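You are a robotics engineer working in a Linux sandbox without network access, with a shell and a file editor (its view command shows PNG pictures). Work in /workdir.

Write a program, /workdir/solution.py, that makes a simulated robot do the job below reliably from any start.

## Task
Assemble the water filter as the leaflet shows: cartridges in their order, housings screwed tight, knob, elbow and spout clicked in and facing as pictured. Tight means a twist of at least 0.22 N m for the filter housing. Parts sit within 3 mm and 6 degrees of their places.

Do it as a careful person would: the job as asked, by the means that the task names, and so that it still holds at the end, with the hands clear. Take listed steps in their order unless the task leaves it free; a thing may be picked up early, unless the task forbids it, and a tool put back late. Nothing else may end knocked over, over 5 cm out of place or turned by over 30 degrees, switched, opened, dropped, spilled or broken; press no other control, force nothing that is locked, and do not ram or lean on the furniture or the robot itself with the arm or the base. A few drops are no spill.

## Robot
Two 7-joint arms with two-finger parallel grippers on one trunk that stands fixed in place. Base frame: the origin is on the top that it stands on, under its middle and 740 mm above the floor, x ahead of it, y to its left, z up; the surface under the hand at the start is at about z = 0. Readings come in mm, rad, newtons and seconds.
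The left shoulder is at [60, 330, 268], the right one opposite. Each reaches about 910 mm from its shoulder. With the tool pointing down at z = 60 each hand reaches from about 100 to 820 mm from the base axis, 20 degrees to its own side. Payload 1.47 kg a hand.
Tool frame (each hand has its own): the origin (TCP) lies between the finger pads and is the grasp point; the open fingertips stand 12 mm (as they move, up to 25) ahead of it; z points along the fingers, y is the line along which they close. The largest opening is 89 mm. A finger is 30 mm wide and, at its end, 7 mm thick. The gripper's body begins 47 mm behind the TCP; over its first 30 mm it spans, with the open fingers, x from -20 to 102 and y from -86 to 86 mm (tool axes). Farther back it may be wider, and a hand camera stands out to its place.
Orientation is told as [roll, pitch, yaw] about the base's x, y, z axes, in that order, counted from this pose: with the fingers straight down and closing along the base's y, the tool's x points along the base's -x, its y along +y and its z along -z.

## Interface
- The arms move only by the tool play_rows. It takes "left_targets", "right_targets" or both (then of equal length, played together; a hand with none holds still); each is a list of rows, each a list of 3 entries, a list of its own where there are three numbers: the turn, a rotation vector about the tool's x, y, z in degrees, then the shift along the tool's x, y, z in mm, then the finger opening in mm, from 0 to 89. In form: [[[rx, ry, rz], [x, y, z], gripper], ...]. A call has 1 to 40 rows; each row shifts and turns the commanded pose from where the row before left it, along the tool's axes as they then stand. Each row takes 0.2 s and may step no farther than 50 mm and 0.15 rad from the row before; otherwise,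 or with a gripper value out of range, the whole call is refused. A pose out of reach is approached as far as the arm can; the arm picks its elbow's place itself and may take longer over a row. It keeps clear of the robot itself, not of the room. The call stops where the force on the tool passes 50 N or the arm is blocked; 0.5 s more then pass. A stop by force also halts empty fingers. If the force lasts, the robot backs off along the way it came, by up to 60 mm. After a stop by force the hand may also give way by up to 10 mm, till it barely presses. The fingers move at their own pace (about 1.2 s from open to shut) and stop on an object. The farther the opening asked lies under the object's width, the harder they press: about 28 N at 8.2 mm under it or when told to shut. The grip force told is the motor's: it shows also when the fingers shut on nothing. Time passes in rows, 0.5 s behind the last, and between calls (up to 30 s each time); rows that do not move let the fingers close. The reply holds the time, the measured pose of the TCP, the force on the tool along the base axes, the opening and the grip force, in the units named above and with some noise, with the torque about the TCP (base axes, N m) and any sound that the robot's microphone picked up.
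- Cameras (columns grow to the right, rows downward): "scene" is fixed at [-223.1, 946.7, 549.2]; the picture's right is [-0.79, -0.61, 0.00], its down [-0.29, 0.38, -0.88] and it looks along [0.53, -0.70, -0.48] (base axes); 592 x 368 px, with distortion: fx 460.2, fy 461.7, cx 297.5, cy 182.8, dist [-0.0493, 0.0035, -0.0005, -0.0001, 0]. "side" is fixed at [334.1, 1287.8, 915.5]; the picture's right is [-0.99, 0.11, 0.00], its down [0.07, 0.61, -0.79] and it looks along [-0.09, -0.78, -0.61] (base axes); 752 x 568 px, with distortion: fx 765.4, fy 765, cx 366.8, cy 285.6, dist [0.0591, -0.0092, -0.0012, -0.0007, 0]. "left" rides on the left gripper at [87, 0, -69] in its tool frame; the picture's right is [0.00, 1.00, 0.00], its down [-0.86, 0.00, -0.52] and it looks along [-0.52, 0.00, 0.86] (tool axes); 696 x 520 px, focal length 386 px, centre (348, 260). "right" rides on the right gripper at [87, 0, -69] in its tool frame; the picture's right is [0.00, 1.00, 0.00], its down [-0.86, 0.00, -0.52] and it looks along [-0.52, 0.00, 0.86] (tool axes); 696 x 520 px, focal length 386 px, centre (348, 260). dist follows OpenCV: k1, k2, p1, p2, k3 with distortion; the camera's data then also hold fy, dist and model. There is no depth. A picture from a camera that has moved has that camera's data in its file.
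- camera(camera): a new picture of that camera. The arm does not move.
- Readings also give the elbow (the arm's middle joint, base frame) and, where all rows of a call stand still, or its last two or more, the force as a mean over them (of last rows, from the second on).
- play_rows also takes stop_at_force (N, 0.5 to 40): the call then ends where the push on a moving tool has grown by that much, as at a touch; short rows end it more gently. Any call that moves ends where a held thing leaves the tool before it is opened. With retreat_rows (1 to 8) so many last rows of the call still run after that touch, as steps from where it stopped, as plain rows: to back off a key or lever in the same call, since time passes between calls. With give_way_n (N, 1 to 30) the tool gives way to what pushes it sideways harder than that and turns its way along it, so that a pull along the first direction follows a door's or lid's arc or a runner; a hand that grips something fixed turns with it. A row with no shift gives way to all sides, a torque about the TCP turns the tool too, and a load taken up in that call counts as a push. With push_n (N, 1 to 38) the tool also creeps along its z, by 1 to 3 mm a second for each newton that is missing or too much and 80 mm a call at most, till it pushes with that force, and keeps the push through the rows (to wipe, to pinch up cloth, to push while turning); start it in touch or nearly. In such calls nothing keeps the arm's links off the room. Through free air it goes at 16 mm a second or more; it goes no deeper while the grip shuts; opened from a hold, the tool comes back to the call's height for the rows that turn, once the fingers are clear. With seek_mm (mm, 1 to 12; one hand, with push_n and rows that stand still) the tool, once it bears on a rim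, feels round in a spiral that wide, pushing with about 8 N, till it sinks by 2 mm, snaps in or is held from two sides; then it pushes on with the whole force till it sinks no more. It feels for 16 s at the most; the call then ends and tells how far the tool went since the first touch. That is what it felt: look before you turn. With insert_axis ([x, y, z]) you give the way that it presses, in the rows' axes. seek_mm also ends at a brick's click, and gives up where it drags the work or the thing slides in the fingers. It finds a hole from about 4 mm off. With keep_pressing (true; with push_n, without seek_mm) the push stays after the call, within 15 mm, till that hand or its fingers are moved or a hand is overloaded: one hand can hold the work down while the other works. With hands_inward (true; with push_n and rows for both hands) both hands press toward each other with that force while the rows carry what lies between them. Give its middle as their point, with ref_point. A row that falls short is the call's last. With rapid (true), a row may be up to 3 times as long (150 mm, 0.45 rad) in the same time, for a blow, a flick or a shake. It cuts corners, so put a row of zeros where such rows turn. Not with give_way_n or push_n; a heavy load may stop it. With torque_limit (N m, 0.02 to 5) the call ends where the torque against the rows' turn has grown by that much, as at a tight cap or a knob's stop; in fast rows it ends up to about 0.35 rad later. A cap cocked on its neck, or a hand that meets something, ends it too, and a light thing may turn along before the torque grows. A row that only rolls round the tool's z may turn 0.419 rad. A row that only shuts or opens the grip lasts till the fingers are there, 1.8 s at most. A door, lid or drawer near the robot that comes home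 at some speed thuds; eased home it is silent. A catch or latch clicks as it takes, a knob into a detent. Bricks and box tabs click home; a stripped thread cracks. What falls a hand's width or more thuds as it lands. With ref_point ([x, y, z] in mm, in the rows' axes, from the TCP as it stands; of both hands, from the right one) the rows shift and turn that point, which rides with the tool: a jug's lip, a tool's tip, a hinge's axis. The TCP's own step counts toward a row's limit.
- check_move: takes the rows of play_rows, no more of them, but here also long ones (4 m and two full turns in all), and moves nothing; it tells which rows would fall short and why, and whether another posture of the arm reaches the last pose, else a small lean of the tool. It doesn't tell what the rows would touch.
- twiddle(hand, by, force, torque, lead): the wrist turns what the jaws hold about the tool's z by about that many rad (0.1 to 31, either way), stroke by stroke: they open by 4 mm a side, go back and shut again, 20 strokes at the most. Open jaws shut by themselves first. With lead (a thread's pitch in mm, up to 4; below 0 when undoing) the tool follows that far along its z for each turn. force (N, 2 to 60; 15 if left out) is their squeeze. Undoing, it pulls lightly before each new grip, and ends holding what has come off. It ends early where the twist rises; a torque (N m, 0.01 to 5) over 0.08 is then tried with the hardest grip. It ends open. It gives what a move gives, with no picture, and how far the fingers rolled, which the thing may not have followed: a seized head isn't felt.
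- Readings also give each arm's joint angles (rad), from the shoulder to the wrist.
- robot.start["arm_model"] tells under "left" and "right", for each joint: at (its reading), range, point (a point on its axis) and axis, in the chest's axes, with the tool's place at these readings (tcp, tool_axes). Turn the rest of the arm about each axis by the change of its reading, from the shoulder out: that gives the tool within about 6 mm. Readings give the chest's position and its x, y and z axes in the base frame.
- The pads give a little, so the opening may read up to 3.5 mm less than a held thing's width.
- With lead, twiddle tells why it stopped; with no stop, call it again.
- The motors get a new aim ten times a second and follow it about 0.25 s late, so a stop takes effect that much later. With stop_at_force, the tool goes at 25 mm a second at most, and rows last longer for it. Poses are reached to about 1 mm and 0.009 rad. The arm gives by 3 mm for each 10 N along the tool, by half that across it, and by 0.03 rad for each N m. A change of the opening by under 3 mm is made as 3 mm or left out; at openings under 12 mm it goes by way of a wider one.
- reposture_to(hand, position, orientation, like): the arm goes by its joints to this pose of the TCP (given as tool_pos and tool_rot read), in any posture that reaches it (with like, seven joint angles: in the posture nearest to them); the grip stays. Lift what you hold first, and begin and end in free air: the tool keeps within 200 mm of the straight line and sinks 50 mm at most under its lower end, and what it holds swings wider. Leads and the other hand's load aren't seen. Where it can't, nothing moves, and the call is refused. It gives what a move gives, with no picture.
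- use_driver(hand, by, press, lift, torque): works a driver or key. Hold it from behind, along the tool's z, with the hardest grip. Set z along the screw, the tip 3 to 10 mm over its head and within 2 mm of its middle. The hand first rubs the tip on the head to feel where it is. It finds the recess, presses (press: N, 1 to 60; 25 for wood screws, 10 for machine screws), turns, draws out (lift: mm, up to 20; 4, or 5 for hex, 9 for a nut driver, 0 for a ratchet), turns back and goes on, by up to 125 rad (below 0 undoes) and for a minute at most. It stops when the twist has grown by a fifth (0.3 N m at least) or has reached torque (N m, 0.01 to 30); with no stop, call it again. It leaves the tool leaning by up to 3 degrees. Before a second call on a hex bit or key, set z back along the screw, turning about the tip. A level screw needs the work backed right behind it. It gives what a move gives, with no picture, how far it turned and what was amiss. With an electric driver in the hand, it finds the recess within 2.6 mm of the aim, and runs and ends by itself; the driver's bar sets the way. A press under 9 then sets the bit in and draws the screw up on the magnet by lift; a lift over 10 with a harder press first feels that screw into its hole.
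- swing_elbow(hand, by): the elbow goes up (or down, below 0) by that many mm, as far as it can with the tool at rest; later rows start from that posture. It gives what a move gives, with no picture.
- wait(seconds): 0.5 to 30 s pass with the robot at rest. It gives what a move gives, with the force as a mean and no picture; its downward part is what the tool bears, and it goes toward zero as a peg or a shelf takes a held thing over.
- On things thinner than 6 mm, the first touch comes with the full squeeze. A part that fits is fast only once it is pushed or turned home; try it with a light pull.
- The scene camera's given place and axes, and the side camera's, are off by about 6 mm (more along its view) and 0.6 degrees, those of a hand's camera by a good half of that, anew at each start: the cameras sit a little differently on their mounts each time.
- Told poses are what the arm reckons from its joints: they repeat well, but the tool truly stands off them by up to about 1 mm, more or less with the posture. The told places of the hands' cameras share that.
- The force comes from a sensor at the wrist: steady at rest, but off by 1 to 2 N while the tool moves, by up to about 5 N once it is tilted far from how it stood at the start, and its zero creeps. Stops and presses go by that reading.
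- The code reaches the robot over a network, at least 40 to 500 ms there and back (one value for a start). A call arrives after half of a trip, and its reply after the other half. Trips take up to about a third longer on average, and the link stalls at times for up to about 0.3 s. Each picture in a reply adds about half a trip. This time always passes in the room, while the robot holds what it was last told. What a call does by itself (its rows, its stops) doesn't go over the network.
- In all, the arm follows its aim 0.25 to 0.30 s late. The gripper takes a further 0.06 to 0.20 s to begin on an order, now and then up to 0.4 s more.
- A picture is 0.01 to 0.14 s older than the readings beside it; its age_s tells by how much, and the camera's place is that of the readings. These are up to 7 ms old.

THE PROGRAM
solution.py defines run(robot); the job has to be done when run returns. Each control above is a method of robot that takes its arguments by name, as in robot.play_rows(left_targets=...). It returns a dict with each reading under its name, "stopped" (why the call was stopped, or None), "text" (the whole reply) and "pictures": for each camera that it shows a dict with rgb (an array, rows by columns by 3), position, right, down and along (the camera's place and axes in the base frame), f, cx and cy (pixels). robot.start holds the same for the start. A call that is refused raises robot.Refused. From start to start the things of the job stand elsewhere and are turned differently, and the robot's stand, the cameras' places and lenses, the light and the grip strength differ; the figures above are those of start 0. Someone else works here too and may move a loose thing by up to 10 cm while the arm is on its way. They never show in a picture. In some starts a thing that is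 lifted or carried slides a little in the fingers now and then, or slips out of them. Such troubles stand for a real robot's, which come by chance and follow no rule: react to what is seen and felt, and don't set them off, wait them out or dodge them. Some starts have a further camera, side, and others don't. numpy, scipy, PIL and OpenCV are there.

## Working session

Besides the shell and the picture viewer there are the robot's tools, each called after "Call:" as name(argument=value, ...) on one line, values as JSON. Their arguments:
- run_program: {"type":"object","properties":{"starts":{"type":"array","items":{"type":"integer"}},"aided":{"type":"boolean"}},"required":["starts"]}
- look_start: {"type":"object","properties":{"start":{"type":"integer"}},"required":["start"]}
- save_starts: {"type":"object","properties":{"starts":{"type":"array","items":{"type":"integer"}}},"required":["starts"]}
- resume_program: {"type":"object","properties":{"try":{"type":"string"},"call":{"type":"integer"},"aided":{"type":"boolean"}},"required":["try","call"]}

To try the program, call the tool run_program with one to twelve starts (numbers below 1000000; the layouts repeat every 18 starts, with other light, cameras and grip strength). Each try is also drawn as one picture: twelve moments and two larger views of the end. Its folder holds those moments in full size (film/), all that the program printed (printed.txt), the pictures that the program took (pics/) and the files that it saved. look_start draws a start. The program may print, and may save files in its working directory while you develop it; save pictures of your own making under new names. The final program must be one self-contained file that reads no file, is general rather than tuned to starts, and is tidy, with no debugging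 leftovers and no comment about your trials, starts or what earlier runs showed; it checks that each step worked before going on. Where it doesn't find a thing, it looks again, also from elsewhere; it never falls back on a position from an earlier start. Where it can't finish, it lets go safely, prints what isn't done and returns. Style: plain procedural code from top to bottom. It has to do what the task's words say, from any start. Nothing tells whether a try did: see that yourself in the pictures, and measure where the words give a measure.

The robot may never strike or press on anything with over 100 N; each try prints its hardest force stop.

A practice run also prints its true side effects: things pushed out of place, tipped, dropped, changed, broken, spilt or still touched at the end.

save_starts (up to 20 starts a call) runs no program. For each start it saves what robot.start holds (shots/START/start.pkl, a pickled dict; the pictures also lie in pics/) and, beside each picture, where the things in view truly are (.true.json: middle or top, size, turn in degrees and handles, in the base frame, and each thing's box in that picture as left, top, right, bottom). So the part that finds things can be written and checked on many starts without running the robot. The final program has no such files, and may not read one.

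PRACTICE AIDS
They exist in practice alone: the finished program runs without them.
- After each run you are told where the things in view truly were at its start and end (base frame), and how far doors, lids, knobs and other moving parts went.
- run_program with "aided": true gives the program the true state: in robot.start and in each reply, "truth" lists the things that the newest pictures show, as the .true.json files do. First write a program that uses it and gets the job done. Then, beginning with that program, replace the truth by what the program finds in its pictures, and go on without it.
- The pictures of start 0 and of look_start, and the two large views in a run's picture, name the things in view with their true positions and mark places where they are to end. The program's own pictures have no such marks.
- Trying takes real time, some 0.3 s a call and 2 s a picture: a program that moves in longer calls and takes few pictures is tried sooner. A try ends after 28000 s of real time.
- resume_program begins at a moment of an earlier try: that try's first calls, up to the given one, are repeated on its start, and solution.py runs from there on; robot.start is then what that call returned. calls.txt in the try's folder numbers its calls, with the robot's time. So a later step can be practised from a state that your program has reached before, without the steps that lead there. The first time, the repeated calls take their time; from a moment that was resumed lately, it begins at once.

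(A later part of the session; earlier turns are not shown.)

```bash
cd /workdir && cp solution.py dev/final_042.py && ls runs | tail -15 && cat runs/042_start175/printed.txt | tail -20 && tail -12 runs/042_start175/calls.txt && ls runs/042_start175
```

```text
041_start157
041_start159
041_start161
042_start174
042_start175
042_start176
042_start177
042_start178
042_start179
042_start180
042_start181
042_start182
042_start183
042_start184
042_start185
the fingers did not close on the cap
368 716.7 s camera
369 718.2 s play_rows
370 723.8 s play_rows
371 725.5 s play_rows
372 727.2 s play_rows
373 729.1 s play_rows
374 731.6 s play_rows
375 733.6 s reposture_to
376 734.0 s camera
377 735.8 s play_rows
378 737.9 s play_rows
379 738.3 s camera
calls.txt
film
film.png
pics
printed.txt
solution.py
```

```bash
cd /workdir && cat runs/042_start178/printed.txt | tail -30 && wc -l runs/042_start178/calls.txt && wc -l src/*
```

```text
it does not show how the ring sits in the hand
the ring has moved
the left arm was stopped: stopped (left hand): the held thing left the tool; the commanded pose is now the measured one
the elbow slipped out of the left hand
the elbow is not where it was
no elbow is to be seen
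the elbow is not where it was
the elbow is not where it was
no elbow is to be seen
the elbow is not where it was
no hand can get at the elbow
no hand can get at the elbow
no hand can get at the elbow
Not in place: elbow
1354 runs/042_start178/calls.txt
    61 src/a_head.py
   263 src/b_arm.py
   181 src/c_move.py
    61 src/d_look.py
   163 src/e_fit.py
   111 src/f_parts.py
   332 src/g_find.py
   182 src/h_survey.py
   187 src/i_plan.py
   433 src/j_work.py
   293 src/k_main.py
  2267 total
```

```bash
cd /workdir && cat src/a_head.py src/b_arm.py src/c_move.py
```

```text
"""Assembles the water filter as its leaflet shows. Lengths are in mm, angles in degrees (joints in rad)."""
import warnings
from itertools import chain, islice, product

import cv2
import numpy as np
from scipy import ndimage
from scipy.spatial.transform import Rotation

cv2.setNumThreads(1)
warnings.filterwarnings("ignore", "Gimbal lock")
HANDS = ("left", "right")
X, Y, Z = np.eye(3)
bot = {}      # the robot, its last readings, the cameras' mounts, what each hand holds
world = {}    # the base, the parts and everything else that has been seen on the table


class Trouble(Exception):
    """A step did not work out and has to be begun again from a fresh look."""


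# ---------------------------------------------------------------- poses

def pose(turn=None, place=(0, 0, 0)):
    T = np.eye(4)
    T[:3, :3] = np.eye(3) if turn is None else turn
    T[:3, 3] = place
    return T


def spin(axis, degrees):
    return Rotation.from_rotvec(np.radians(degrees) * np.asarray(axis, float)).as_matrix()


def inverse(T):
    return pose(T[:3, :3].T, -T[:3, :3].T @ T[:3, 3])


def apply(T, points):
    return np.asarray(points, float) @ T[:3, :3].T + T[:3, 3]


def shifted(T, by):
    return pose(T[:3, :3], T[:3, 3] + by)


def unit(v):
    return v / np.maximum(np.linalg.norm(v, axis=-1, keepdims=True), 1e-9)


def heading(v):
    return np.degrees(np.arctan2(v[1], v[0]))


FINGERS_DOWN = np.diag([-1.0, 1, -1])


def tool_turn(yaw, pitch=0):
    return spin(Z, yaw) @ spin(Y, pitch) @ FINGERS_DOWN


# ---------------------------------------------------------------- the arms

UPPER_ARM, FOREARM, WRIST = np.array([[52.5, 0, 293], [-77.5, 0, 342.5], [-76, 0, 246.7]])
TOOL_FLIP = np.diag([-1.0, -1, 1])
JOINT_SIGN = {"left": np.array([-1, 1, -1, 1, -1, 1, -1.0]), "right": np.ones(7)}
SIDE = {"left": 1, "right": -1}
JOINT_LOW = np.array([-3.054, -1.5, -3.054, -0.052, -3.054, -1.658, -3.054])
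JOINT_HIGH = np.array([3.054, 2.059, 3.054, 3.159, 3.054, 3.106, 3.054])
PARKED = np.array([-0.55, -0.7, 0, 1.8, 0, 2.04, 0])
# Balls that cover the left arm's links (link, x, y, z, radius); the right arm is its mirror image.
LINK_BALLS = np.array([
    [0, 0, 0, -220, 47], [0, 0, 0, -165, 47], [0, 0, 0, -110, 47], [0, 0, 0, -55, 47], [0, 0, 0, 0, 52],
    [0, 0, -45, 0, 52], [1, 0, -90, 0, 50], [1, 0, -90, 55, 48], [1, 0, -90, 110, 50], [1, 0, -45, 110, 50],
    [1, 0, 0, 110, 52], [1, 0, 0, 165, 47], [2, 0, 0, 215, 48], [2, 25, -20, 255, 48], [2, 52, -20, 293, 48],
    [2, 52, 25, 293, 48], [3, 0, 75, 0, 46], [3, -38, 70, 45, 46], [3, -77, 50, 90, 46], [3, -77, 0, 90, 48],
    [3, -77, 0, 140, 45], [4, 0, 0, -155, 45], [4, 0, 25, -115, 42], [4, 0, 60, -80, 40], [4, 0, 62, -40, 40],
    [4, 0, 58, 0, 44], [5, 0, -10, 0, 48], [5, -38, 0, -5, 46], [5, -76, 0, -10, 48], [5, -76, 0, 40, 45]], float)
LINK_OF_BALL = LINK_BALLS[:, 0].astype(int)
# Balls that cover the gripper's body and its camera (x, y, z, radius in the tool frame).
BODY_BALLS = np.array([
    [0, 0, -165, 42], [0, 42, -165, 16], [0, -42, -165, 16], [0, 16, -132, 40], [0, -16, -132, 40],
    [0, 22, -100, 34], [0, -22, -100, 34], [0, 31, -68, 24], [0, 0, -68, 24], [0, -31, -68, 24],
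    [-40, 0, -108, 26], [87, 0, -78, 24], [58, 0, -98, 14]], float)


def fingertip(gap):
    """How far the fingertips stand ahead of the tool's origin."""
    return float(np.interp(gap, [0, 8, 17, 30, 40, 52, 70, 89], [24.6, 25.3, 25.4, 25.1, 24.4, 22.9, 19, 12.3]))


def hand_balls(gap):
    """The gripper at this opening as balls in the tool frame, a small safety margin included."""
    pad = [[x, y, 2, 2] for x in (-15, -7.5, 0, 7.5, 15) for y in (0, 6.5)]
    pad += [[x, y, back, 2.5] for back in (11, 25, 40) for x, y in ((-15, 3), (15, 3), (-8, 13), (8, 13), (0, 0))]
    links = [[x, y, back, 15] for x in (-6, 6) for y, back in ((8, 50), (24, 60), (38, 73))]
    one = np.array(pad + links) * [1, 1, -1, 1] + [0, gap / 2, fingertip(gap), 0]
    return np.vstack([BODY_BALLS + [0, 0, 0, 4], one, one * [1, -1, 1, 1]])


def axis_turns(angle, about):
    i, j = ((0, 1), (2, 0))[about == "y"]
    M = np.zeros(np.shape(angle) + (3, 3))
    M[..., 3 - i - j, 3 - i - j] = 1
    M[..., i, i] = M[..., j, j] = np.cos(angle)
    M[..., j, i] = np.sin(angle)
    M[..., i, j] = -np.sin(angle)
    return M


def link_frames(hand, q):
    """Axes and origins of the six links and the tool, for each row of joint angles."""
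    q = np.atleast_2d(q) * JOINT_SIGN[hand]
    turns = [axis_turns(q[:, 0], "z")]
    for k in range(1, 7):
        turns.append(turns[-1] @ axis_turns(q[:, k], "zy"[k % 2]))
    shoulder = np.broadcast_to(bot["shoulder"][hand], (len(q), 3))
    elbow = shoulder + turns[2] @ UPPER_ARM
    wrist = elbow + turns[3] @ FOREARM
    origins = [shoulder, shoulder, shoulder, elbow, wrist, wrist, wrist + turns[5] @ WRIST]
    return np.stack(turns[:6] + [turns[6] @ TOOL_FLIP], 1), np.stack(origins, 1)


def tool_at(hand, q):
    turns, origins = link_frames(hand, q)
    return pose(turns[0, 6], origins[0, 6])


def arm_balls(hand, q, tool_balls):
    """Centres (posture, ball, xyz) and radii of the balls round the links and then those that ride on the tool."""
    turns, origins = link_frames(hand, q)
    local = LINK_BALLS[:, 1:4] * [1, SIDE[hand], 1]
    links = origins[:, LINK_OF_BALL] + np.einsum("nbij,bj->nbi", turns[:, LINK_OF_BALL], local)
    tool = origins[:, 6:] + tool_balls[:, :3] @ turns[:, 6].transpose(0, 2, 1)
    return np.concatenate([links, tool], 1), np.r_[LINK_BALLS[:, 4], tool_balls[:, 3]]


def postures(hand, T):
    """Joint angles that reach this tool pose, in closed form for a sweep of the last joint."""
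    q7 = np.radians(np.arange(-165, 166, 5.0))
    R6 = T[:3, :3] @ TOOL_FLIP @ axis_turns(-q7, "z")
    span = T[:3, 3] - R6 @ WRIST - bot["shoulder"][hand]
    a, b = np.linalg.norm(UPPER_ARM), np.linalg.norm(FOREARM)
    bend = ((span ** 2).sum(1) - a * a - b * b) / (2 * a * b)
    q4 = np.arctan2(*UPPER_ARM[::2]) - np.arctan2(*FOREARM[::2]) + np.arccos(np.clip(bend, -1, 1))
    in4 = axis_turns(-q4, "y") @ UPPER_ARM + FOREARM
    in6 = np.einsum("nji,nj->ni", R6, span)
    rest = in4[:, 0] ** 2 - in6[:, 1] ** 2
    found = []
    for wrist_side in (1, -1):
        x = wrist_side * np.sqrt(np.maximum(rest, 0))
        q6 = np.arctan2(x, in4[:, 2]) - np.arctan2(in6[:, 0], in6[:, 2])
        q5 = np.arctan2(0, in4[:, 0]) - np.arctan2(in6[:, 1], x)
        M = R6 @ axis_turns(-q6, "y") @ axis_turns(-q5, "z") @ axis_turns(-q4, "y")
        for s in (1, -1):
            q = np.c_[np.arctan2(s * M[:, 1, 2], s * M[:, 0, 2]), s * np.arccos(np.clip(M[:, 2, 2], -1, 1)),
                      np.arctan2(s * M[:, 2, 1], -s * M[:, 2, 0]), q4, q5, q6, q7]
            q = ((q + np.pi) % (2 * np.pi) - np.pi) * JOINT_SIGN[hand]
            found.append(q[(abs(bend) < 0.985) & (rest > 0) & (joint_room(q) > 0.06)])
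    return np.vstack(found)


def joint_room(q):
    return np.minimum(q - JOINT_LOW, JOINT_HIGH - q).min(-1)


def follow(hand, q, goal, margin=0.04):
    """Where the joints go when rows lead the tool straight to the goal, and for which postures that works."""
    q = np.array(np.atleast_2d(q))
    fine = np.ones(len(q), bool)
    for share in (1 / 3, 1 / 2, 1, 1, 1):
        turns, origins = link_frames(hand, q)
        axes = np.stack([turns[:, k, :, 2 - k % 2] for k in range(7)], 1) * JOINT_SIGN[hand][:, None]
        J = np.concatenate([np.cross(axes, origins[:, 6:] - origins), 200 * axes], 2).transpose(0, 2, 1)
        twist = Rotation.from_matrix(goal[..., :3, :3] @ turns[:, 6].transpose(0, 2, 1)).as_rotvec()
        error = np.c_[goal[..., :3, 3] - origins[:, 6], 200 * twist]
        pull = np.linalg.solve(J @ J.transpose(0, 2, 1) + 25 * np.eye(6), share * error[..., None])
        step = (J.transpose(0, 2, 1) @ pull)[..., 0]
        q += step
        fine &= (joint_room(q) > margin) & (abs(step).max(1) < 0.6)
    return q, fine & (abs(error).max(1) < 1)


# ---------------------------------------------------------------- solids and free space

MAP_CORNER, MAP_SHAPE, FIELD_CELL = np.array([-200, -1000]), (130, 270, 42), 8.0
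CRUISE_HEIGHT = 110


def rod(a, b, radius, paint=None, bore=0):
    """A cylinder or tube from a to b, as (pose, half sizes, bore, paint). A block has None for its bore."""
    a, b = np.array(a, float), np.array(b, float)
    z = unit(b - a)
    x = unit(np.cross(Y if abs(z[1]) < 0.9 else X, z))
    half = np.array([radius, radius, np.linalg.norm(b - a) / 2])
    return pose(np.c_[x, np.cross(z, x), z], (a + b) / 2), half, bore, paint


def post(bottom, top, radius, paint=None, bore=0, at=(0, 0)):
    return rod([*at, bottom], [*at, top], radius, paint, bore)


def block(low, high, paint=None):
    low, high = np.array(low, float), np.array(high, float)
    return pose(None, (low + high) / 2), (high - low) / 2, None, paint


def placed(solids, T):
    return [(T @ own, *rest) for own, *rest in solids]


def distance_to(points, solids, limit=60.0):
    """Signed distance from each point to the nearest solid, up to the limit."""
    nearest = np.full(len(points), limit)
    low, high = points.min(0) - limit, points.max(0) + limit
    for T, half, bore, _ in solids:
        extent = abs(T[:3, :3]) @ half
        if (T[:3, 3] + extent < low).any() or (T[:3, 3] - extent > high).any():
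            continue
        local = abs((points - T[:3, 3]) @ T[:3, :3])
        over = local - half
        if bore is not None:
            radius = np.hypot(local[:, 0], local[:, 1])
            over = np.c_[np.maximum(radius - half[0], bore - radius if bore else -np.inf), over[:, 2]]
        gap = np.sqrt((np.maximum(over, 0) ** 2).sum(1)) + np.minimum(over.max(1), 0)
        np.minimum(nearest, gap, out=nearest)
    return nearest


def stand_solids():
    """The robot's mast and the feet of its arms."""
    solids = [post(0, 48, 54), post(0, 85, 30), block([-115, -30, 80], [84, 30, 104]),
              rod([-20, 0, 100], [-180, 0, 1000], 30)]
    for x, y, _ in bot["shoulder"].values():
        solids += [post(0, 14, 64, at=(x, y)), post(0, 190, 46, at=(x, y)), block([x - 90, y - 30, 0], [x, y + 30, 65])]
    return solids


def room_gap(centres, radii, without=None):
    """For each set of balls, its least distance to the table and to all that stands on it, bar one part."""
    points = centres.reshape(-1, 3)
    solids = world["fixed"] + [s for part in world["parts"] if part is not without for s in solids_of(part)]
    solids += held_solids() if without is None else []
    gap = np.minimum(distance_to(points, solids, 90.0), clutter_distance(points))
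    gap = np.minimum(gap, np.minimum(points[:, :2] - world["walls"][0], world["walls"][1] - points[:, :2]).min(1))
    return (gap.reshape(centres.shape[:-1]) - radii).min(-1)


def clutter_distance(points):
    cells = (points - [*MAP_CORNER, 0]) / FIELD_CELL - 0.5
    gap = ndimage.map_coordinates(world["field"], cells.T, order=1, mode="nearest")
    return gap + np.maximum(0, points[:, 2] - FIELD_CELL * world["field"].shape[2])


def ball_gap(centres, radii, others, other_radii):
    square = (centres ** 2).sum(-1)[..., None] + (others ** 2).sum(-1)[..., None, :] - 2 * centres @ np.swapaxes(others, -1, -2)
    return (np.sqrt(np.maximum(square, 0)) - radii[:, None] - other_radii).min((-1, -2))


def other_hand(hand):
    return HANDS[1 - HANDS.index(hand)]


def arm_gap(hand, q, tool_balls, other_q, without=None):
    """Spare room of the arm in each posture: from itself, from the other arm and, for its links, from the room."""
    centres, radii = arm_balls(hand, q, tool_balls)
    link = np.r_[LINK_OF_BALL, np.full(len(tool_balls), 6)]
    others, other_radii = arm_balls(other_hand(hand), other_q, hand_balls(89)[::2])
    gap = ball_gap(centres[:, link > 0], radii[link > 0], others[0], other_radii) - 15
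    for far, near, margin in ((link == 6, link <= 2, 20), ((link == 4) | (link == 5), link <= 1, 6),
                              (link == 6, (link == 3) | (np.arange(len(link)) == 21), 0), (link == 3, link == 0, 0)):
        gap = np.minimum(gap, ball_gap(centres[:, far], radii[far], centres[:, near], radii[near]) - margin)
    moving = (link >= 2) & (link <= 5)
    floor = (centres[:, moving, 2] - radii[moving]).min(1)
    return np.minimum(gap, np.minimum(room_gap(centres[:, moving], radii[moving], without), floor) - 15)


def tool_gap(poses, tool_balls, without=None):
    """For each list of poses, the tool's least distance to the table and to all that stands on it, bar one part.

    The berth that the robot gives the feet of its arms counts as taken. Where nothing else helps, margins are used up.
    """
    poses, radii = np.asarray(poses), tool_balls[:, 3]
    centres = poses[..., None, :3, 3] + tool_balls[:, :3] @ np.swapaxes(poses[..., :3, :3], -1, -2)
    floor = (centres[..., 2] - radii).min(-1) + 1
    berth = np.interp(centres[..., 2], [0, 15, 35, 55, 100, 140, 180], [66, 71, 78, 81, 81, 73, 69])
    berth += np.minimum(radii, 0.5 + 0.7 * radii)
    gap = np.min([np.linalg.norm(centres[..., :2] - shoulder[:2], axis=-1) - berth for shoulder in bot["shoulder"].values()], 0)
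    gap = np.minimum(np.where(centres[..., 2] < 300, gap, np.inf).min(-1), room_gap(centres, radii, without))
    return np.where(floor > 0, gap + world["daring"], floor).min(-1)


def reach(hand, ways, tool_balls, without=None):
    """Which of these lists of poses rows can lead the tool through best, as (cost, first joints, number), or None."""
    ways = np.array(ways)
    between = ways[:, 1:].copy()
    between[..., 3] = (ways[:, 1:, :, 3] + ways[:, :-1, :, 3]) / 2
    spare = tool_gap(np.concatenate([ways, between], 1), tool_balls, without)
    found = [(k, postures(hand, ways[k, 0])) for k in np.flatnonzero(spare > 0)]
    if not sum(len(q) for _, q in found):
        return None
    number, q = np.concatenate([np.full(len(q), k) for k, q in found]), np.vstack([q for _, q in found])
    awkward = (0.6 * q[:, 2] ** 2 + 0.3 * q[:, 4] ** 2 + 0.2 * q[:, 0] ** 2 + 6 * np.maximum(0, 0.35 - joint_room(q))
               + 2 * np.maximum(0, 0.35 - abs(q[:, 5])) + 2 * np.maximum(0, 1.4 - q[:, 3])
               + np.maximum(0, 420 - link_frames(hand, q)[1][:, 3, 2]) / 150)
    tight = np.maximum(0, 14 - spare) / 5 + world["chance"].uniform(0, world["unrest"], len(ways))
    costs = awkward + 0.05 * ((q - joints(hand)) ** 2).sum(1) + tight[number]
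    best, other_q = None, joints(other_hand(hand)) if bot["held"][other_hand(hand)] else PARKED
    for batch in np.array_split(np.argsort(costs), len(q) // 60 + 1)[:12]:
        if best and costs[batch[0]] > best[0] - 0.3:
            break
        gap = arm_gap(hand, q[batch], tool_balls[:len(BODY_BALLS)], other_q, without)
        batch, gap = batch[gap > 0], gap[gap > 0]
        now, cost = q[batch], costs[batch]
        for step in range(1, ways.shape[1] if len(batch) else 0):
            now, fine = follow(hand, now, ways[number[batch], step])
            gap = np.minimum(gap, arm_gap(hand, now, tool_balls[:len(BODY_BALLS)], other_q, without))
            cost = np.where(fine & (gap > 0), cost + 3 * np.maximum(0, 0.25 - joint_room(now)), np.inf)
        cost = cost + np.maximum(0, 25 - gap) / 10
        if cost.min(initial=np.inf) < (best[0] if best else np.inf):
            best = cost.min(), q[batch[cost.argmin()]], number[batch[cost.argmin()]]
    return best


# ---------------------------------------------------------------- moving

def joints(hand):
    return np.array(bot["reading"][hand + "_joint angles"])


def tool_pose(hand):
    reading = bot["reading"]
    return pose(Rotation.from_euler("xyz", reading[hand + "_tool_rot"]).as_matrix() @ FINGERS_DOWN,
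                reading[hand + "_tool_pos"])


def opening(hand):
    return bot["reading"][hand + "_finger_gap"]


def play(hand, rows, **options):
    """Plays (turn, shift) rows at the present opening. Tells whether they ran to their end."""
    rows = [[[float(v) for v in turn], [float(v) for v in shift], float(bot["grip"][hand])] for turn, shift in rows]
    for first in range(0, len(rows), 40):
        bot["reading"] = bot["robot"].play_rows(**{hand + "_targets": rows[first:first + 40]}, **options)
        sounds = " ".join(line for line in bot["reading"]["text"].split("\n") if line.startswith("heard"))
        bot["clicked"] = bot["clicked"] or "snap" in sounds or "click" in sounds
        if bot["reading"]["stopped"] or "out of reach" in bot["reading"]["text"]:
            return False
    return True


def still(count=1):
    return [(np.zeros(3), np.zeros(3))] * count


def straight_rows(start, goal, step):
    turn = Rotation.from_matrix(start[:3, :3].T @ goal[:3, :3]).as_rotvec()
    shift = start[:3, :3].T @ (goal[:3, 3] - start[:3, 3])
    count = int(max(1, np.ceil(np.linalg.norm(shift) / step), np.ceil(np.linalg.norm(turn) / 0.12)))
    return [(np.degrees(turn / count), Rotation.from_rotvec(-turn * k / count).apply(shift / count)) for k in range(count)]


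def move(hand, goal, step=30, touch=None):
    """Moves straight to the goal. With touch (N), ends at that push and tells whether it came."""
    rows = straight_rows(tool_pose(hand), goal, step)
    if play(hand, rows, stop_at_force=touch) if touch else play(hand, rows + still()):
        return False
    reason = bot["reading"]["stopped"] or "out of reach"
    if not touch or "as much as was asked" not in reason:
        raise Trouble(f"the {hand} hand was stopped: {reason}")
    return True


def nudge(hand, by, step=30, touch=None):
    return move(hand, shifted(tool_pose(hand), by), step, touch)


def touch_down(hand, tool, beyond, step, touch):
    """Lowers the tool to this pose and so far beyond it, till it touches. An early touch may be noise, and is tried again."""
    goal = shifted(tool, -beyond * Z)
    if move(hand, goal, step, touch) and tool_pose(hand)[2, 3] > tool[2, 3] + 2:
        move(hand, goal, step, touch + 1)


def push_down(hand, force, rows, **options):
    play(hand, still(rows), push_n=force, insert_axis=(-tool_pose(hand)[2, :3]).tolist(), **options)


def set_grip(hand, gap):
    if gap != bot["grip"][hand]:
        bot["grip"][hand] = gap
        play(hand, still())


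def riding_balls(hand):
    """The gripper and what it holds."""
    balls = hand_balls(opening(hand))
    part = bot["held"][hand]
    return balls if part is None else np.vstack([balls, load_balls(part["kind"], part["in_hand"])])


def posture_gaps(hand, q, balls):
    """For each posture, the spare room of the arm and that of the tool, and the tool's height."""
    centres, radii = arm_balls(hand, q, balls)
    centres, radii = centres[:, len(LINK_BALLS):], radii[len(LINK_BALLS):]
    return np.c_[arm_gap(hand, q, balls, joints(other_hand(hand)), bot["held"][hand]),
                 room_gap(centres, radii, bot["held"][hand]), (centres[..., 2] - radii).min(1)]


def route_to(hand, goal_q):
    """A clear way to a posture, as the postures between which the joints go straight; None if none is found."""
    ends, balls, chance = np.array([joints(hand), goal_q]), riding_balls(hand), world["chance"]
    end_gaps, end_places = posture_gaps(hand, ends, balls), link_frames(hand, ends)[1][:, 6]

    def clear_up_to(a, b):
        """How far from a toward b there is room to spare. Near the ends, no more room is asked for than there is."""
        q = np.linspace(a, b, 3 + int(abs(b - a).max() / 0.04))
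        away = np.linalg.norm(link_frames(hand, q)[1][:, 6:] - end_places, axis=2)
        needed = (end_gaps - 3 + np.maximum(away - 40, 0)[..., None] * [0.03, 0.08, 0.15]).min(1)
        fine = (posture_gaps(hand, q, balls) > np.minimum(needed, [8, 30, CRUISE_HEIGHT + 10])).all(1)
        return b if fine.all() else q[max(fine.argmin() - 2, 0)]

    def grow(tree, aim):
        """Adds to a list of ways one that goes on from the nearest of them toward the aim, and gives it."""
        way = min(tree, key=lambda way: ((way[-1] - aim) ** 2 * [3, 3, 2, 2, 1, 1, 0.3]).sum())
        reached = clear_up_to(way[-1], aim)
        if reached is aim or abs(reached - way[-1]).max() > 0.05:
            tree.append(way + [reached])
            return tree[-1]
        return way

    trees = [[[q]] for q in ends]
    for turn in range(700):
        side = turn % 2
        if turn == 0:
            aim = goal_q
        elif turn < 7:
            aim = follow(hand, ends[side], shifted(tool_at(hand, ends[side]), 60 * ((turn + 1) // 2) * Z))[0][0]
        else:
            aim = ends[side] + chance.uniform() ** 2 * (ends[1 - side] - ends[side])
            aim += chance.normal(size=7) * chance.uniform(0.1, 0.9)
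        if turn and (joint_room(aim) < 0.1 or link_frames(hand, aim)[1][0, 4:, 0].min() < -200):
            continue
        ways = [grow(trees[side], aim)]
        ways.append(grow(trees[1 - side], ways[0][-1]))
        if ways[0][-1] is ways[1][-1]:
            stops, route = ways[side] + ways[1 - side][-2::-1], []
            while len(stops) > 1:
                in_sight = (k for k in range(len(stops) - 1, 1, -1) if clear_up_to(stops[0], stops[k]) is stops[k])
                stops = stops[next(in_sight, 1):]
                route.append(stops[0])
            return route
    return None


def swing(hand, q, goal=None, halvings=2):
    """Goes straight by the joints to this posture, in halves where the tool strays far from a line or the robot refuses.

    Tells whether it got there.
    """
    start = joints(hand)
    places = link_frames(hand, np.linspace(start, q, 9))[1][:, 6]
    stray = np.linalg.norm(places - np.linspace(places[0], places[-1], 9), axis=1).max()
    if stray > 130 or places[:, 2].min() < min(places[0, 2], places[-1, 2]) - 35:
        return swing(hand, (start + q) / 2) and swing(hand, q, goal)
    goal = tool_at(hand, q) if goal is None else goal
    angles = Rotation.from_matrix(goal[:3, :3] @ FINGERS_DOWN).as_euler("xyz")
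    try:
        bot["reading"] = bot["robot"].reposture_to(hand=hand, position=goal[:3, 3].tolist(), orientation=angles.tolist(),
                                                   like=q.tolist())
    except bot["robot"].Refused:
        return halvings > 0 and swing(hand, (start + q) / 2, None, halvings - 1) and swing(hand, q, goal, halvings - 1)
    if bot["reading"]["stopped"]:
        raise Trouble(f"the {hand} arm was stopped: {bot['reading']['stopped']}")
    return abs(joints(hand) - q).max() < 0.4


def travel(hand, q, goal=None):
    """Brings the arm to a posture by a clear way. Tells whether it got there."""
    for attempt in range(4):
        route = route_to(hand, q)
        if route is None:
            return False
        if all(swing(hand, via) for via in route[:-1]) and swing(hand, q, goal):
            return True
    return False


def is_parked(hand):
    return abs(joints(hand) - PARKED).max() < 0.15


def park(hand):
    return is_parked(hand) or travel(hand, PARKED)


def bring(hand, q, goal):
    """Parks the other arm, unless it holds something, and brings this one to the goal."""
    other = other_hand(hand)
    if not bot["held"][other] and not park(other) and not (park(hand) and park(other)):
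        raise Trouble("the arms are in each other's way")
    return travel(hand, q, goal)
```

```bash
cd /workdir && cat src/j_work.py
```

```text
# ---------------------------------------------------------------- taking and leaving parts

# For each part, heights over its seat: where it may first touch, and where it rests before it is pressed, screwed or
# dropped home; and how far the hand may lean as it puts the part there.
CARTRIDGE_FIT = (27, 0, 45)
FITS = {"ring": (21, 19, 0), "white cartridge": CARTRIDGE_FIT, "black cartridge": CARTRIDGE_FIT,
        "orange cartridge": CARTRIDGE_FIT, "cap": (7, 0, 30), "housing": (87, 10, 0), "knob": (11, 1.5, 15),
        "cup": (6, 0, 30), "elbow": (14.5, 1.5, 15), "spout": (15, 1, 15)}
# Where to feel for a hole, along the camera's view and across it. A picture tells less along the view.
FEELERS = sorted(([0.95 * (i + j % 2 / 2), 0.8 * j, 0] for i, j in product(range(-5, 6), repeat=2)),
                 key=lambda off: np.hypot(off[0], 1.4 * off[1]))
THREAD_PITCH = 3
TIGHT = 0.33


def tilt_between(T, other):
    return np.degrees(np.arccos(np.clip(T[:3, 2] @ other[:3, 2], -1, 1)))


def look_again(part, views):
    """Brings a loose part's pose up to date from close pictures, or marks it as lost. Tells whether it is much as it was."""
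    kind, was, others = part["kind"], part["pose"], other_solids(part)
    T, sure, _ = confirm_facing(views, kind, was, [3, 3, 2, 4, 4, 5] if leans(kind, was) else [3, 3, 0.5, 0.7, 0.7, 5], others)
    note("look_again", kind, len(views), sure, apply(T - was, middle(kind)), tilt_between(T, was))
    if sure < 0.5:
        here = centre_of(part)[:2]
        found = find(views, kind, here - 130, here + 130, others, 1, [was])
        if found and found[0][0] > max(sure + 0.1, 0.42):
            part.update(pose=found[0][1], doubtful=len(views) == 1)
            return False
    if sure < (0.3 if len(views) == 1 or kind == "housing" else 0.36):
        lose(part, centre_of(part))
        raise Trouble(f"the {kind} is not where it was")
    turned = kind in FACING and T[:3, 0] @ was[:3, 0] < 0.97
    part.update(pose=T, doubtful=turned and len(views) == 1)
    return not turned


def look_closely(part):
    """Makes sure from all sides of a loose part and of its loose neighbours, which it may have knocked."""
    place, part["doubtful"] = centre_of(part), False
    views = close_views(place)
    part["mistaken"].append(part["pose"])
    for attempt in range(2 if views else 0):
        look_again(part, views)
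    part["mistaken"].pop()
    for other in loose_parts():
        if other is not part and np.linalg.norm(centre_of(other) - place) < 100 and len(views_of(views, centre_of(other))) > 1:
            look_again(other, views_of(views, centre_of(other)))


def check_load(hand):
    part = bot["held"][hand]
    if part and opening(hand) < bot["grip"][hand] + 2.2:
        bot["held"][hand] = None
        lose(part, tool_pose(hand)[:3, 3])
        raise Trouble(f"the {part['kind']} slipped out of the {hand} hand")


def twist(hand, by, torque):
    """Turns a housing along its thread by so many rad. Tells whether the twist rose to this torque (N m)."""
    bot["reading"] = bot["robot"].twiddle(hand=hand, by=by, force=20, torque=torque, lead=float(np.sign(by)) * THREAD_PITCH)
    bot["grip"][hand] = opening(hand)
    note("  twiddle", tool_pose(hand)[:3, 3], " ".join(bot["reading"]["text"].split("\n")[-3:]).split("]]")[-1])
    return "rose to the torque" in bot["reading"]["text"]


def take(part, plan):
    """Looks at the part from just above it, comes down round it, grips it and lifts it clear."""
    hand, kind, width = plan["hand"], part["kind"], plan["width"]
    _, q, way, part["pose"] = plan["take"]
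    if not bring(hand, q, way[0]):
        raise Trouble(f"the {hand} arm has no clear way to the {kind}")
    set_grip(hand, wide_for(kind, width))
    if not look_again(part, [snap(hand)]):
        raise Trouble(f"the {kind} has moved")
    back, tool, lifted = way_at(kind, part["pose"], plan["in_hand"], way[2][2, 3] - way[1][2, 3])
    if tool_gap([back, (back + tool) / 2, tool], hand_balls(wide_for(kind, width)), part) < -1:
        raise Trouble(f"there is no room round the {kind}")
    move(hand, back)
    near = tool + (back - tool) * 0.06
    part["missed"].append(inverse(plan["in_hand"]))
    part["doubtful"] = True
    blocked = move(hand, near, 5, touch=5) and move(hand, near, 2, touch=5)
    if not blocked and kind == "ring":
        touch_down(hand, tool, 2.5, 0.8, 2)
    elif blocked or move(hand, tool, 2, touch=4) and np.linalg.norm((tool_pose(hand) - tool)[:3, 3]) > 2.5:
        move(hand, back)
        raise Trouble(f"the fingers met something on their way to the {kind}")
    set_grip(hand, width - 10 if width > 22 else 0)
    note("grip", kind, opening(hand), (tool_pose(hand) - tool)[:3, 3])
    if abs(opening(hand) - width + 0.7) > 3:
        set_grip(hand, wide_for(kind, width))
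        move(hand, back)
        raise Trouble(f"the fingers did not close on the {kind}")
    in_hand = shifted(plan["in_hand"], (inverse(tool_pose(hand)) @ tool)[:3, 3] * [1, 0, 1])
    on_base = inverse(world["base"]["pose"]) @ part["pose"]
    part.update(home=plan["take"], pose=None, in_hand=in_hand, width=width, last=None, missed=[], mistaken=[], doubtful=False)
    bot["held"][hand] = part
    if kind == "housing" and on_base[2, 2] > 0.95 and np.linalg.norm(on_base[:2, 3] - NECKS, axis=1).min() < 8:
        twist(hand, -26, 0.6)
        set_grip(hand, width - 10)
    nudge(hand, 18 * Z, 5)
    move(hand, lifted, 15)
    check_load(hand)


def side_view(hand):
    """A picture by the other hand of what this one holds, along the line on which it could tip. Gives a list of one or none."""
    part, other, base = bot["held"][hand], other_hand(hand), world["base"]
    place, line = apply(tool_pose(hand) @ part["in_hand"], middle(part["kind"])), heading(tool_pose(hand)[:3, 1])
    eyes = [place + spin(Z, line + side + aside) @ eye for aside in (0, 25, -25, 50, -50)
            for eye in ([270, 0, 110], [230, 0, 210]) for side in (0, 180)]
    view = look_from(eyes, place - 40 * Z, [other])
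    park(other)
    if view is None:
        return []
    others = other_solids(base) + held_solids()
    T, sure, _ = confirm([view], "base", base["pose"], [1, 1, 1, 0.1, 0.1, 0.1], others, widths=(3, 2, 1.2, 0.8, 0.5))
    note("side view", view["told"][:3, 3] - place, sure, (T - base["pose"])[:3, 3])
    if sure > 0.35:
        view["told"] = base["pose"] @ inverse(T) @ view["told"]
    return [view]


def measure_load(hand, view):
    """Finds how the part sits in the hand, for it may have slid down or, more seldom, tipped. Tells whether it shows.

    The hand's own picture does not tell these apart for a spout, so that is also looked at from the side.
    """
    part = bot["held"][hand]
    kind, was, others = part["kind"], view["tool"] @ part["in_hand"], other_solids(part)
    pinch = pose(spin(Z, heading(view["tool"][:3, 1]) - 90), apply(view["tool"], (fingertip(part["width"]) - 4) * Z))
    views = [view] + (side_view(hand) if kind == "spout" else [])
    check_load(hand)

    def fit_from(axis, tip, drop, spread):
        start = shifted(pinch @ pose(spin(axis, tip)) @ inverse(pinch) @ was, -drop * Z)
        return confirm(views, kind, start, spread, others if views[1:] else (), pinch, (3, 1.5, 0.8, 0.5, 0.4))

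    def merit(fit):
        strayed = 0.004 * tilt_between(fit[0], was) + 0.06 * min(1, np.linalg.norm((fit[0] - was)[:3, 3]) / 4)
        return (fit[1] - 0.15 - strayed) * np.sqrt(min(fit[2], fits[0][2] + 10))

    fits = [fit_from(Y, 0, drop, [0.7, 0.4, 1 if drop else 0.5, 0.7, 1, 1]) for drop in range(0, 21, 2)]
    if views[1:]:
        fits += [fit_from(Y, tip, drop, [2, 0.5, 2, 1, 2, 1]) for tip, drop in product(range(-21, 22, 3), (0, 5, 10, 15))]
    elif max(fits, key=merit)[1] < 0.5:
        tips = product((X, Y), range(-84, 85, 8), [0]) if kind == "ring" else product([Y], range(-36, 37, 8), (0, 6, 12))
        fits += [fit_from(*tip, [2, 0.5, 2, 2, 4, 2]) for tip in tips]
    T, sure, _ = max(fits, key=merit)
    note("in hand", part["kind"], fits[0][1], sure, *(lambda c: (c[:3, 3], np.degrees(Rotation.from_matrix(c[:3, :3]).as_rotvec())))(inverse(pinch) @ T @ inverse(was) @ pinch))
    if sure > 0.35:
        part["in_hand"] = inverse(view["tool"]) @ T
    return sure > 0.35


def tool_for(hand, T):
    """The tool's pose that brings the held part into this pose. A round part may be turned in any way about its axis."""
    part = bot["held"][hand]
    tool = T @ inverse(part["in_hand"])
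    if part["kind"] not in FACING and abs(T[2, 2]) > 0.9:
        tool = pose(spin(Z, heading(tool_pose(hand)[:3, 1]) - heading(tool[:3, 1])), T[:3, 3]) @ pose(None, -T[:3, 3]) @ tool
    return tool


def has_room(hand, tool):
    part = bot["held"][hand]
    return (tool_gap([tool], hand_balls(loose_for(part["kind"], part["width"])), part) > -2
            and follow(hand, joints(hand), tool, -0.1)[1][0])


def carry(hand, leg):
    if not bring(hand, leg[1], leg[2][0]):
        raise Trouble(f"the {hand} arm has no clear way with the {bot['held'][hand]['kind']}")
    check_load(hand)


def let_go(hand, T):
    """Opens the fingers round a part that now rests in this pose, and draws back."""
    part = bot["held"][hand]
    set_grip(hand, loose_for(part["kind"], part["width"]))
    part.update(pose=T, doubtful=part["kind"] == "spout" or leans(part["kind"], T))
    bot["held"][hand] = None
    play(hand, still(2))
    back = unit(0.6 * Z - tool_pose(hand)[:3, 2])
    nudge(hand, 30 * back, 6)
    nudge(hand, 90 * back)


def put_down(hand, leg):
    """Sets the held part down on the table, or back where it came from, feeling for the touch."""
    part, (_, _, way, T) = bot["held"][hand], leg
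    carry(hand, leg)
    measure_load(hand, snap(hand))
    tool = tool_for(hand, T)
    if not has_room(hand, tool):
        tool = way[1]
    move(hand, pose(tool[:3, :3], [*tool[:2, 3], tool_pose(hand)[2, 3]]))
    if part["kind"] in FACING and T[2, 2] > 0.9:
        if move(hand, shifted(tool, 20 * Z), 5, touch=5) or not feel_in(hand, tool, 18, 3):
            raise Trouble(f"the {part['kind']} does not go back")
    else:
        move(hand, shifted(tool, 8 * Z), 5, touch=4)
        touch_down(hand, tool, 12, 1, 2.5)
    check_load(hand)
    note("put down", part["kind"], (tool_pose(hand) - tool)[:3, 3])
    let_go(hand, tool_pose(hand) @ part["in_hand"])


def hover(hand, tool):
    """Moves to a pose nearby, and again while the held part misses its place."""
    for attempt in range(3):
        move(hand, tool, 3)
        if np.linalg.norm(((tool_pose(hand) - tool) @ bot["held"][hand]["in_hand"])[:2, 3]) < 0.3:
            break


def feel_in(hand, tool, height, slack):
    """Lowers the held part from this height over the pose till it rests. At a rim it feels round, and on where it sinks."""
    kind = bot["held"][hand]["kind"]
    view = spin(Z, heading(tool[:3, :3] @ CAMERA[:3, 2]))
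    centre, deepest, number, bot["clicked"] = np.zeros(3), np.inf, 0, False

    def left():
        return tool_pose(hand)[2, 3] - tool[2, 3]

    for attempt in range(32):
        off = centre + view @ FEELERS[number]
        hover(hand, shifted(tool, off + height * Z))
        move(hand, shifted(tool, off - 10 * Z), 1.2, touch=3)
        note("  felt", attempt, off, (tool_pose(hand) - tool)[:3, 3])
        if kind in CLICKING and left() > slack:
            push_down(hand, 7, 12, give_way_n=2)
            note("  pushed", (tool_pose(hand) - tool)[:3, 3], bot["clicked"])
            if kind != "spout" and attempt == 0 and left() > FITS[kind][0] - FITS[kind][1] - 4:
                push_down(hand, 7, 4, seek_mm=3)
                note("  sought", (tool_pose(hand) - tool)[:3, 3], bot["clicked"])
        check_load(hand)
        if left() < slack + 3 * (attempt > 0 and kind in FACING) or kind in CLICKING and bot["clicked"]:
            return np.linalg.norm((tool_pose(hand) - tool)[:2, 3]) < 7
        if left() < deepest - 0.6:
            centre, deepest, number = (tool_pose(hand) - tool)[:3, 3] * [1, 1, 0], left(), 0
        if np.linalg.norm(centre) > 6:
            break
        height, number = left() + 3, number + 1
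    return False


def put_on_base(hand, leg):
    """Carries the held part over its place, aims by a picture of both, and lowers it till it rests. Gives its pose."""
    part, base = bot["held"][hand], world["base"]
    kind, (entry, rest, _) = part["kind"], FITS[part["kind"]]
    on_base = inverse(base["pose"]) @ leg[3]
    carry(hand, leg)
    for height in (entry - rest + 12, entry - rest + 3):
        view = snap(hand)
        check_load(hand)
        refit_base([view], must_show=view["tool"][2, 2] < -0.8)
        if not measure_load(hand, view):
            raise Trouble(f"it does not show how the {kind} sits in the hand")
        T = base["pose"] @ on_base
        if kind == "cap":
            T = pose(T[:3, :3], cartridge_top([view], T) - 6.4 * Z)
        tool = tool_for(hand, T)
        note("aim", kind, (T - leg[3])[:3, 3], (tool - leg[2][1])[:3, 3])
        if not has_room(hand, tool):
            raise Trouble(f"the {kind} has slid too far in the fingers")
        move(hand, pose(tool[:3, :3], [*tool[:2, 3], max(tool_pose(hand)[2, 3], tool[2, 3] + height)]))
        if move(hand, shifted(tool, height * Z), 5, touch=4):
            world["in doubt"] = True
            raise Trouble(f"the {kind} met something over its place")
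    if not feel_in(hand, tool, height, 2.5):
        world["in doubt"] = True
        raise Trouble(f"the {kind} does not go in")
    if kind == "ring":
        hover(hand, pose(tool[:3, :3], [*tool[:2, 3], tool_pose(hand)[2, 3] + 1]))
    return T


def cartridge_top(views, T):
    """The middle of the top of the cartridge under this pose."""
    part = min((part for part in world["parts"] if "cartridge" in part["kind"] and part["seat"] is not None),
               key=lambda part: np.linalg.norm((part["pose"] - T)[:2, 3]))
    others, spread = other_solids(part) + held_solids(), [0.4, 0.4, 0.3, 1, 1, 0.1]
    fit, sure, _ = confirm(views, part["kind"], part["pose"], spread, others, part["pose"], (2, 1, 0.6, 0.4))
    note("cartridge top", sure, apply(fit - part["pose"], 85.4 * Z))
    return apply(fit if sure > 0.25 else part["pose"], 85.4 * Z)


def click_in(hand):
    """Presses the held part straight down, harder and harder. Tells whether it clicked or holds against a light pull."""
    start = tool_pose(hand)
    for force in (14, 17, 20, 24):
        if not bot["clicked"] and tool_pose(hand)[2, 3] > start[2, 3] - 5:
            push_down(hand, force, 4, give_way_n=3)
            note("  press", force, (tool_pose(hand) - start)[:3, 3], np.array(bot["reading"][hand + "_ft_force"]), bot["clicked"])
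    if bot["clicked"]:
        return True
    play(hand, still(3))
    nudge(hand, 0.3 * max(0, bot["reading"][hand + "_ft_force"][2]) * Z, 1)
    resting = tool_pose(hand)
    fast = nudge(hand, 5 * Z, 1, touch=4)
    note("  pull", fast)
    move(hand, resting, 1)
    return fast


def press_on_top(hand, part):
    """Presses a part that has just been let go with the shut fingertips. Tells whether it clicked."""
    turn, top = tool_pose(hand)[:3, :3], apply(part["pose"], bounds(SHAPES[part["kind"]])[1][2] * Z)
    tool = pose(turn, top - fingertip(0) * turn[:, 2])
    set_grip(hand, 0)
    move(hand, pose(turn, [*tool[:2, 3], tool_pose(hand)[2, 3]]))
    move(hand, shifted(tool, 12 * Z), 5, touch=4)
    move(hand, shifted(tool, -5 * Z), 1.2, touch=4)
    push_down(hand, 28, 10)
    note("  on top", (tool_pose(hand) - tool)[:3, 3], np.array(bot["reading"][hand + "_ft_force"]), bot["clicked"])
    nudge(hand, 100 * Z, 10)
    return bot["clicked"]


def screw_on(hand, seat):
    """Takes a new grip on the housing, square to its neck, and turns it. Tells whether it came tight."""
    set_grip(hand, 62)
    height = seat[2, 3] + FITS["housing"][1] + 70 + fingertip(51)
    move(hand, pose(tool_turn(heading(-tool_pose(hand)[:3, 0])), [*seat[:2, 3], height]), 3)
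    return any(twist(hand, 22, TIGHT) for attempt in range(3))


def sighted_at(part, T, views):
    """The pose near this one in which the pictures show the part, or None. A ring may have caught on the rim of its neck."""
    kind, others = part["kind"], other_solids(part)
    if kind == "ring":
        poses = [T] + [T @ pose(spin(Z, yaw)) @ pose(spin(Y, -19), -24 * X) @ pose(None, 25 * X) for yaw in range(0, 360, 20)]
        shares = [paint_share(views, SHAPES[kind], option, others) - 0.1 * (option is T) for option in poses]
        note("ring?", len(views), shares[0], max(shares[1:]))
        return poses[np.argmax(shares)] if max(shares) > 0.33 else None
    fit, sure, _ = confirm_facing(views, kind, T, [1, 1, 2, 2, 2, 4], others, widths=(3, 1.5, 0.8, 0.5))
    note("seated?", kind, len(views), sure, apply(fit - T, middle(kind)), tilt_between(fit, T), heading((T[:3, :3].T @ fit[:3, 0])))
    return fit if sure > {"knob": 0.25, "cup": 0.48, "spout": 0.43}.get(kind, 0.35) else None


def is_seated(part, seat, views, leeway=1):
    """Whether the pictures show the part in this pose on the base. Its pose becomes what they show."""
    T = world["base"]["pose"] @ seat
    fit = part["pose"] = sighted_at(part, T, views)
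    if fit is None:
        return False
    off = np.linalg.norm(apply(fit - T, middle(part["kind"])))
    turned = abs(heading(T[:3, :3].T @ fit[:3, 0])) if part["kind"] in FACING else 0
    if off < 2.3 * leeway and max(tilt_between(fit, T), turned) < 4.5 * leeway:
        part["pose"] = T
    return part["pose"] is T


def check_seat(part, views):
    """Makes sure that a fitted part is home, by these pictures and, in doubt, by more from round about."""
    seat = part["seat"]
    if is_seated(part, seat, views):
        return
    place = apply(world["base"]["pose"] @ seat, middle(part["kind"]))
    part["pose"] = world["base"]["pose"] @ seat
    views = close_views(place)
    refit_base(views)
    if not is_seated(part, seat, views, 3 if part["kind"] in CLICKING else 1.15):
        part["seat"] = None
        if part["pose"] is None:
            lose(part, place)
        raise Trouble(f"the {part['kind']} is not home")


def finger_work(ways, gap, part):
    """Brings an empty hand with this opening to the start of the best of these ways. Gives hand and way, or None."""
    for hand in sorted(HANDS, key=is_parked):
        found = reach(hand, ways, hand_balls(gap), part)
        if found and bring(hand, found[1], ways[found[2]][0]):
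            set_grip(hand, gap)
            return hand, ways[found[2]]
    return None


def press_ring(part, seat):
    """Pushes down a ring that has caught on the rim of its neck, with a finger on either side of the neck."""
    tools = [pose(tool_turn(heading(part["pose"][:3, 0]) + yaw), apply(world["base"]["pose"] @ seat, (6 + fingertip(45)) * Z))
             for yaw in (90, -90, 70, -70, 110, -110)]
    found = finger_work([[shifted(tool, 110 * Z), tool] for tool in tools], 50, part)
    if found:
        hand, (above, tool) = found
        set_grip(hand, 45)
        move(hand, shifted(tool, 22 * Z))
        move(hand, shifted(tool, 22 * Z))
        move(hand, tool, 1.5, touch=12)
        note("pressed", (tool_pose(hand) - tool)[:3, 3], np.array(bot["reading"][hand + "_ft_force"]))
        set_grip(hand, 55)
        move(hand, above, 10)
        check_fitting(hand, part, seat)
    return bool(found)


def check_fitting(hand, part, seat):
    set_grip(hand, 89)
    part["seat"] = seat
    views = [snap(hand)]
    refit_base(views)
    check_seat(part, views)


def draw_ring(part, by):
    """Draws a ring that no hand can take so far along its rack or over the table, with shut fingers inside it."""
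    way, ways = unit(by), []
    for yaw, lean in product(range(-60, 61, 15), (20, -20, 35, -35, 50, -50)):
        turn = tool_turn(heading(way) + yaw + 180 * (lean < 0), lean)
        tool = pose(turn, part["pose"][:3, 3] + 10 * way + 1.5 * Z - turn @ [-15 * np.sign(lean), 0, fingertip(0)])
        ways.append([shifted(tool, 120 * unit(0.6 * Z - turn[:, 2])), tool,
                     shifted(tool, by + 8 * way), shifted(tool, by + 100 * Z)])
    found = finger_work(ways, 0, part)
    if found:
        hand, (back, *poses) = found
        was = part["pose"]
        if not look_again(part, [snap(hand)]):
            raise Trouble("the ring has moved")
        inside, drawn, above = (shifted(tool, (part["pose"] - was)[:3, 3]) for tool in poses)
        move(hand, inside + (back - inside) * 0.1, 5, touch=4)
        if move(hand, inside, 1.2, touch=2.5):
            nudge(hand, 1.2 * Z)
        note("drawing", (tool_pose(hand) - inside)[:3, 3])
        nudge(hand, (drawn - inside)[:3, 3], 4, touch=5)
        note("drawn", (tool_pose(hand) - drawn)[:3, 3])
        part["pose"] = shifted(part["pose"], ((tool_pose(hand) - inside)[:3, 3] - 8 * way) * [1, 1, 0])
        nudge(hand, -3 * way + 10 * Z, 3)
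        move(hand, above)
    return bool(found)
```

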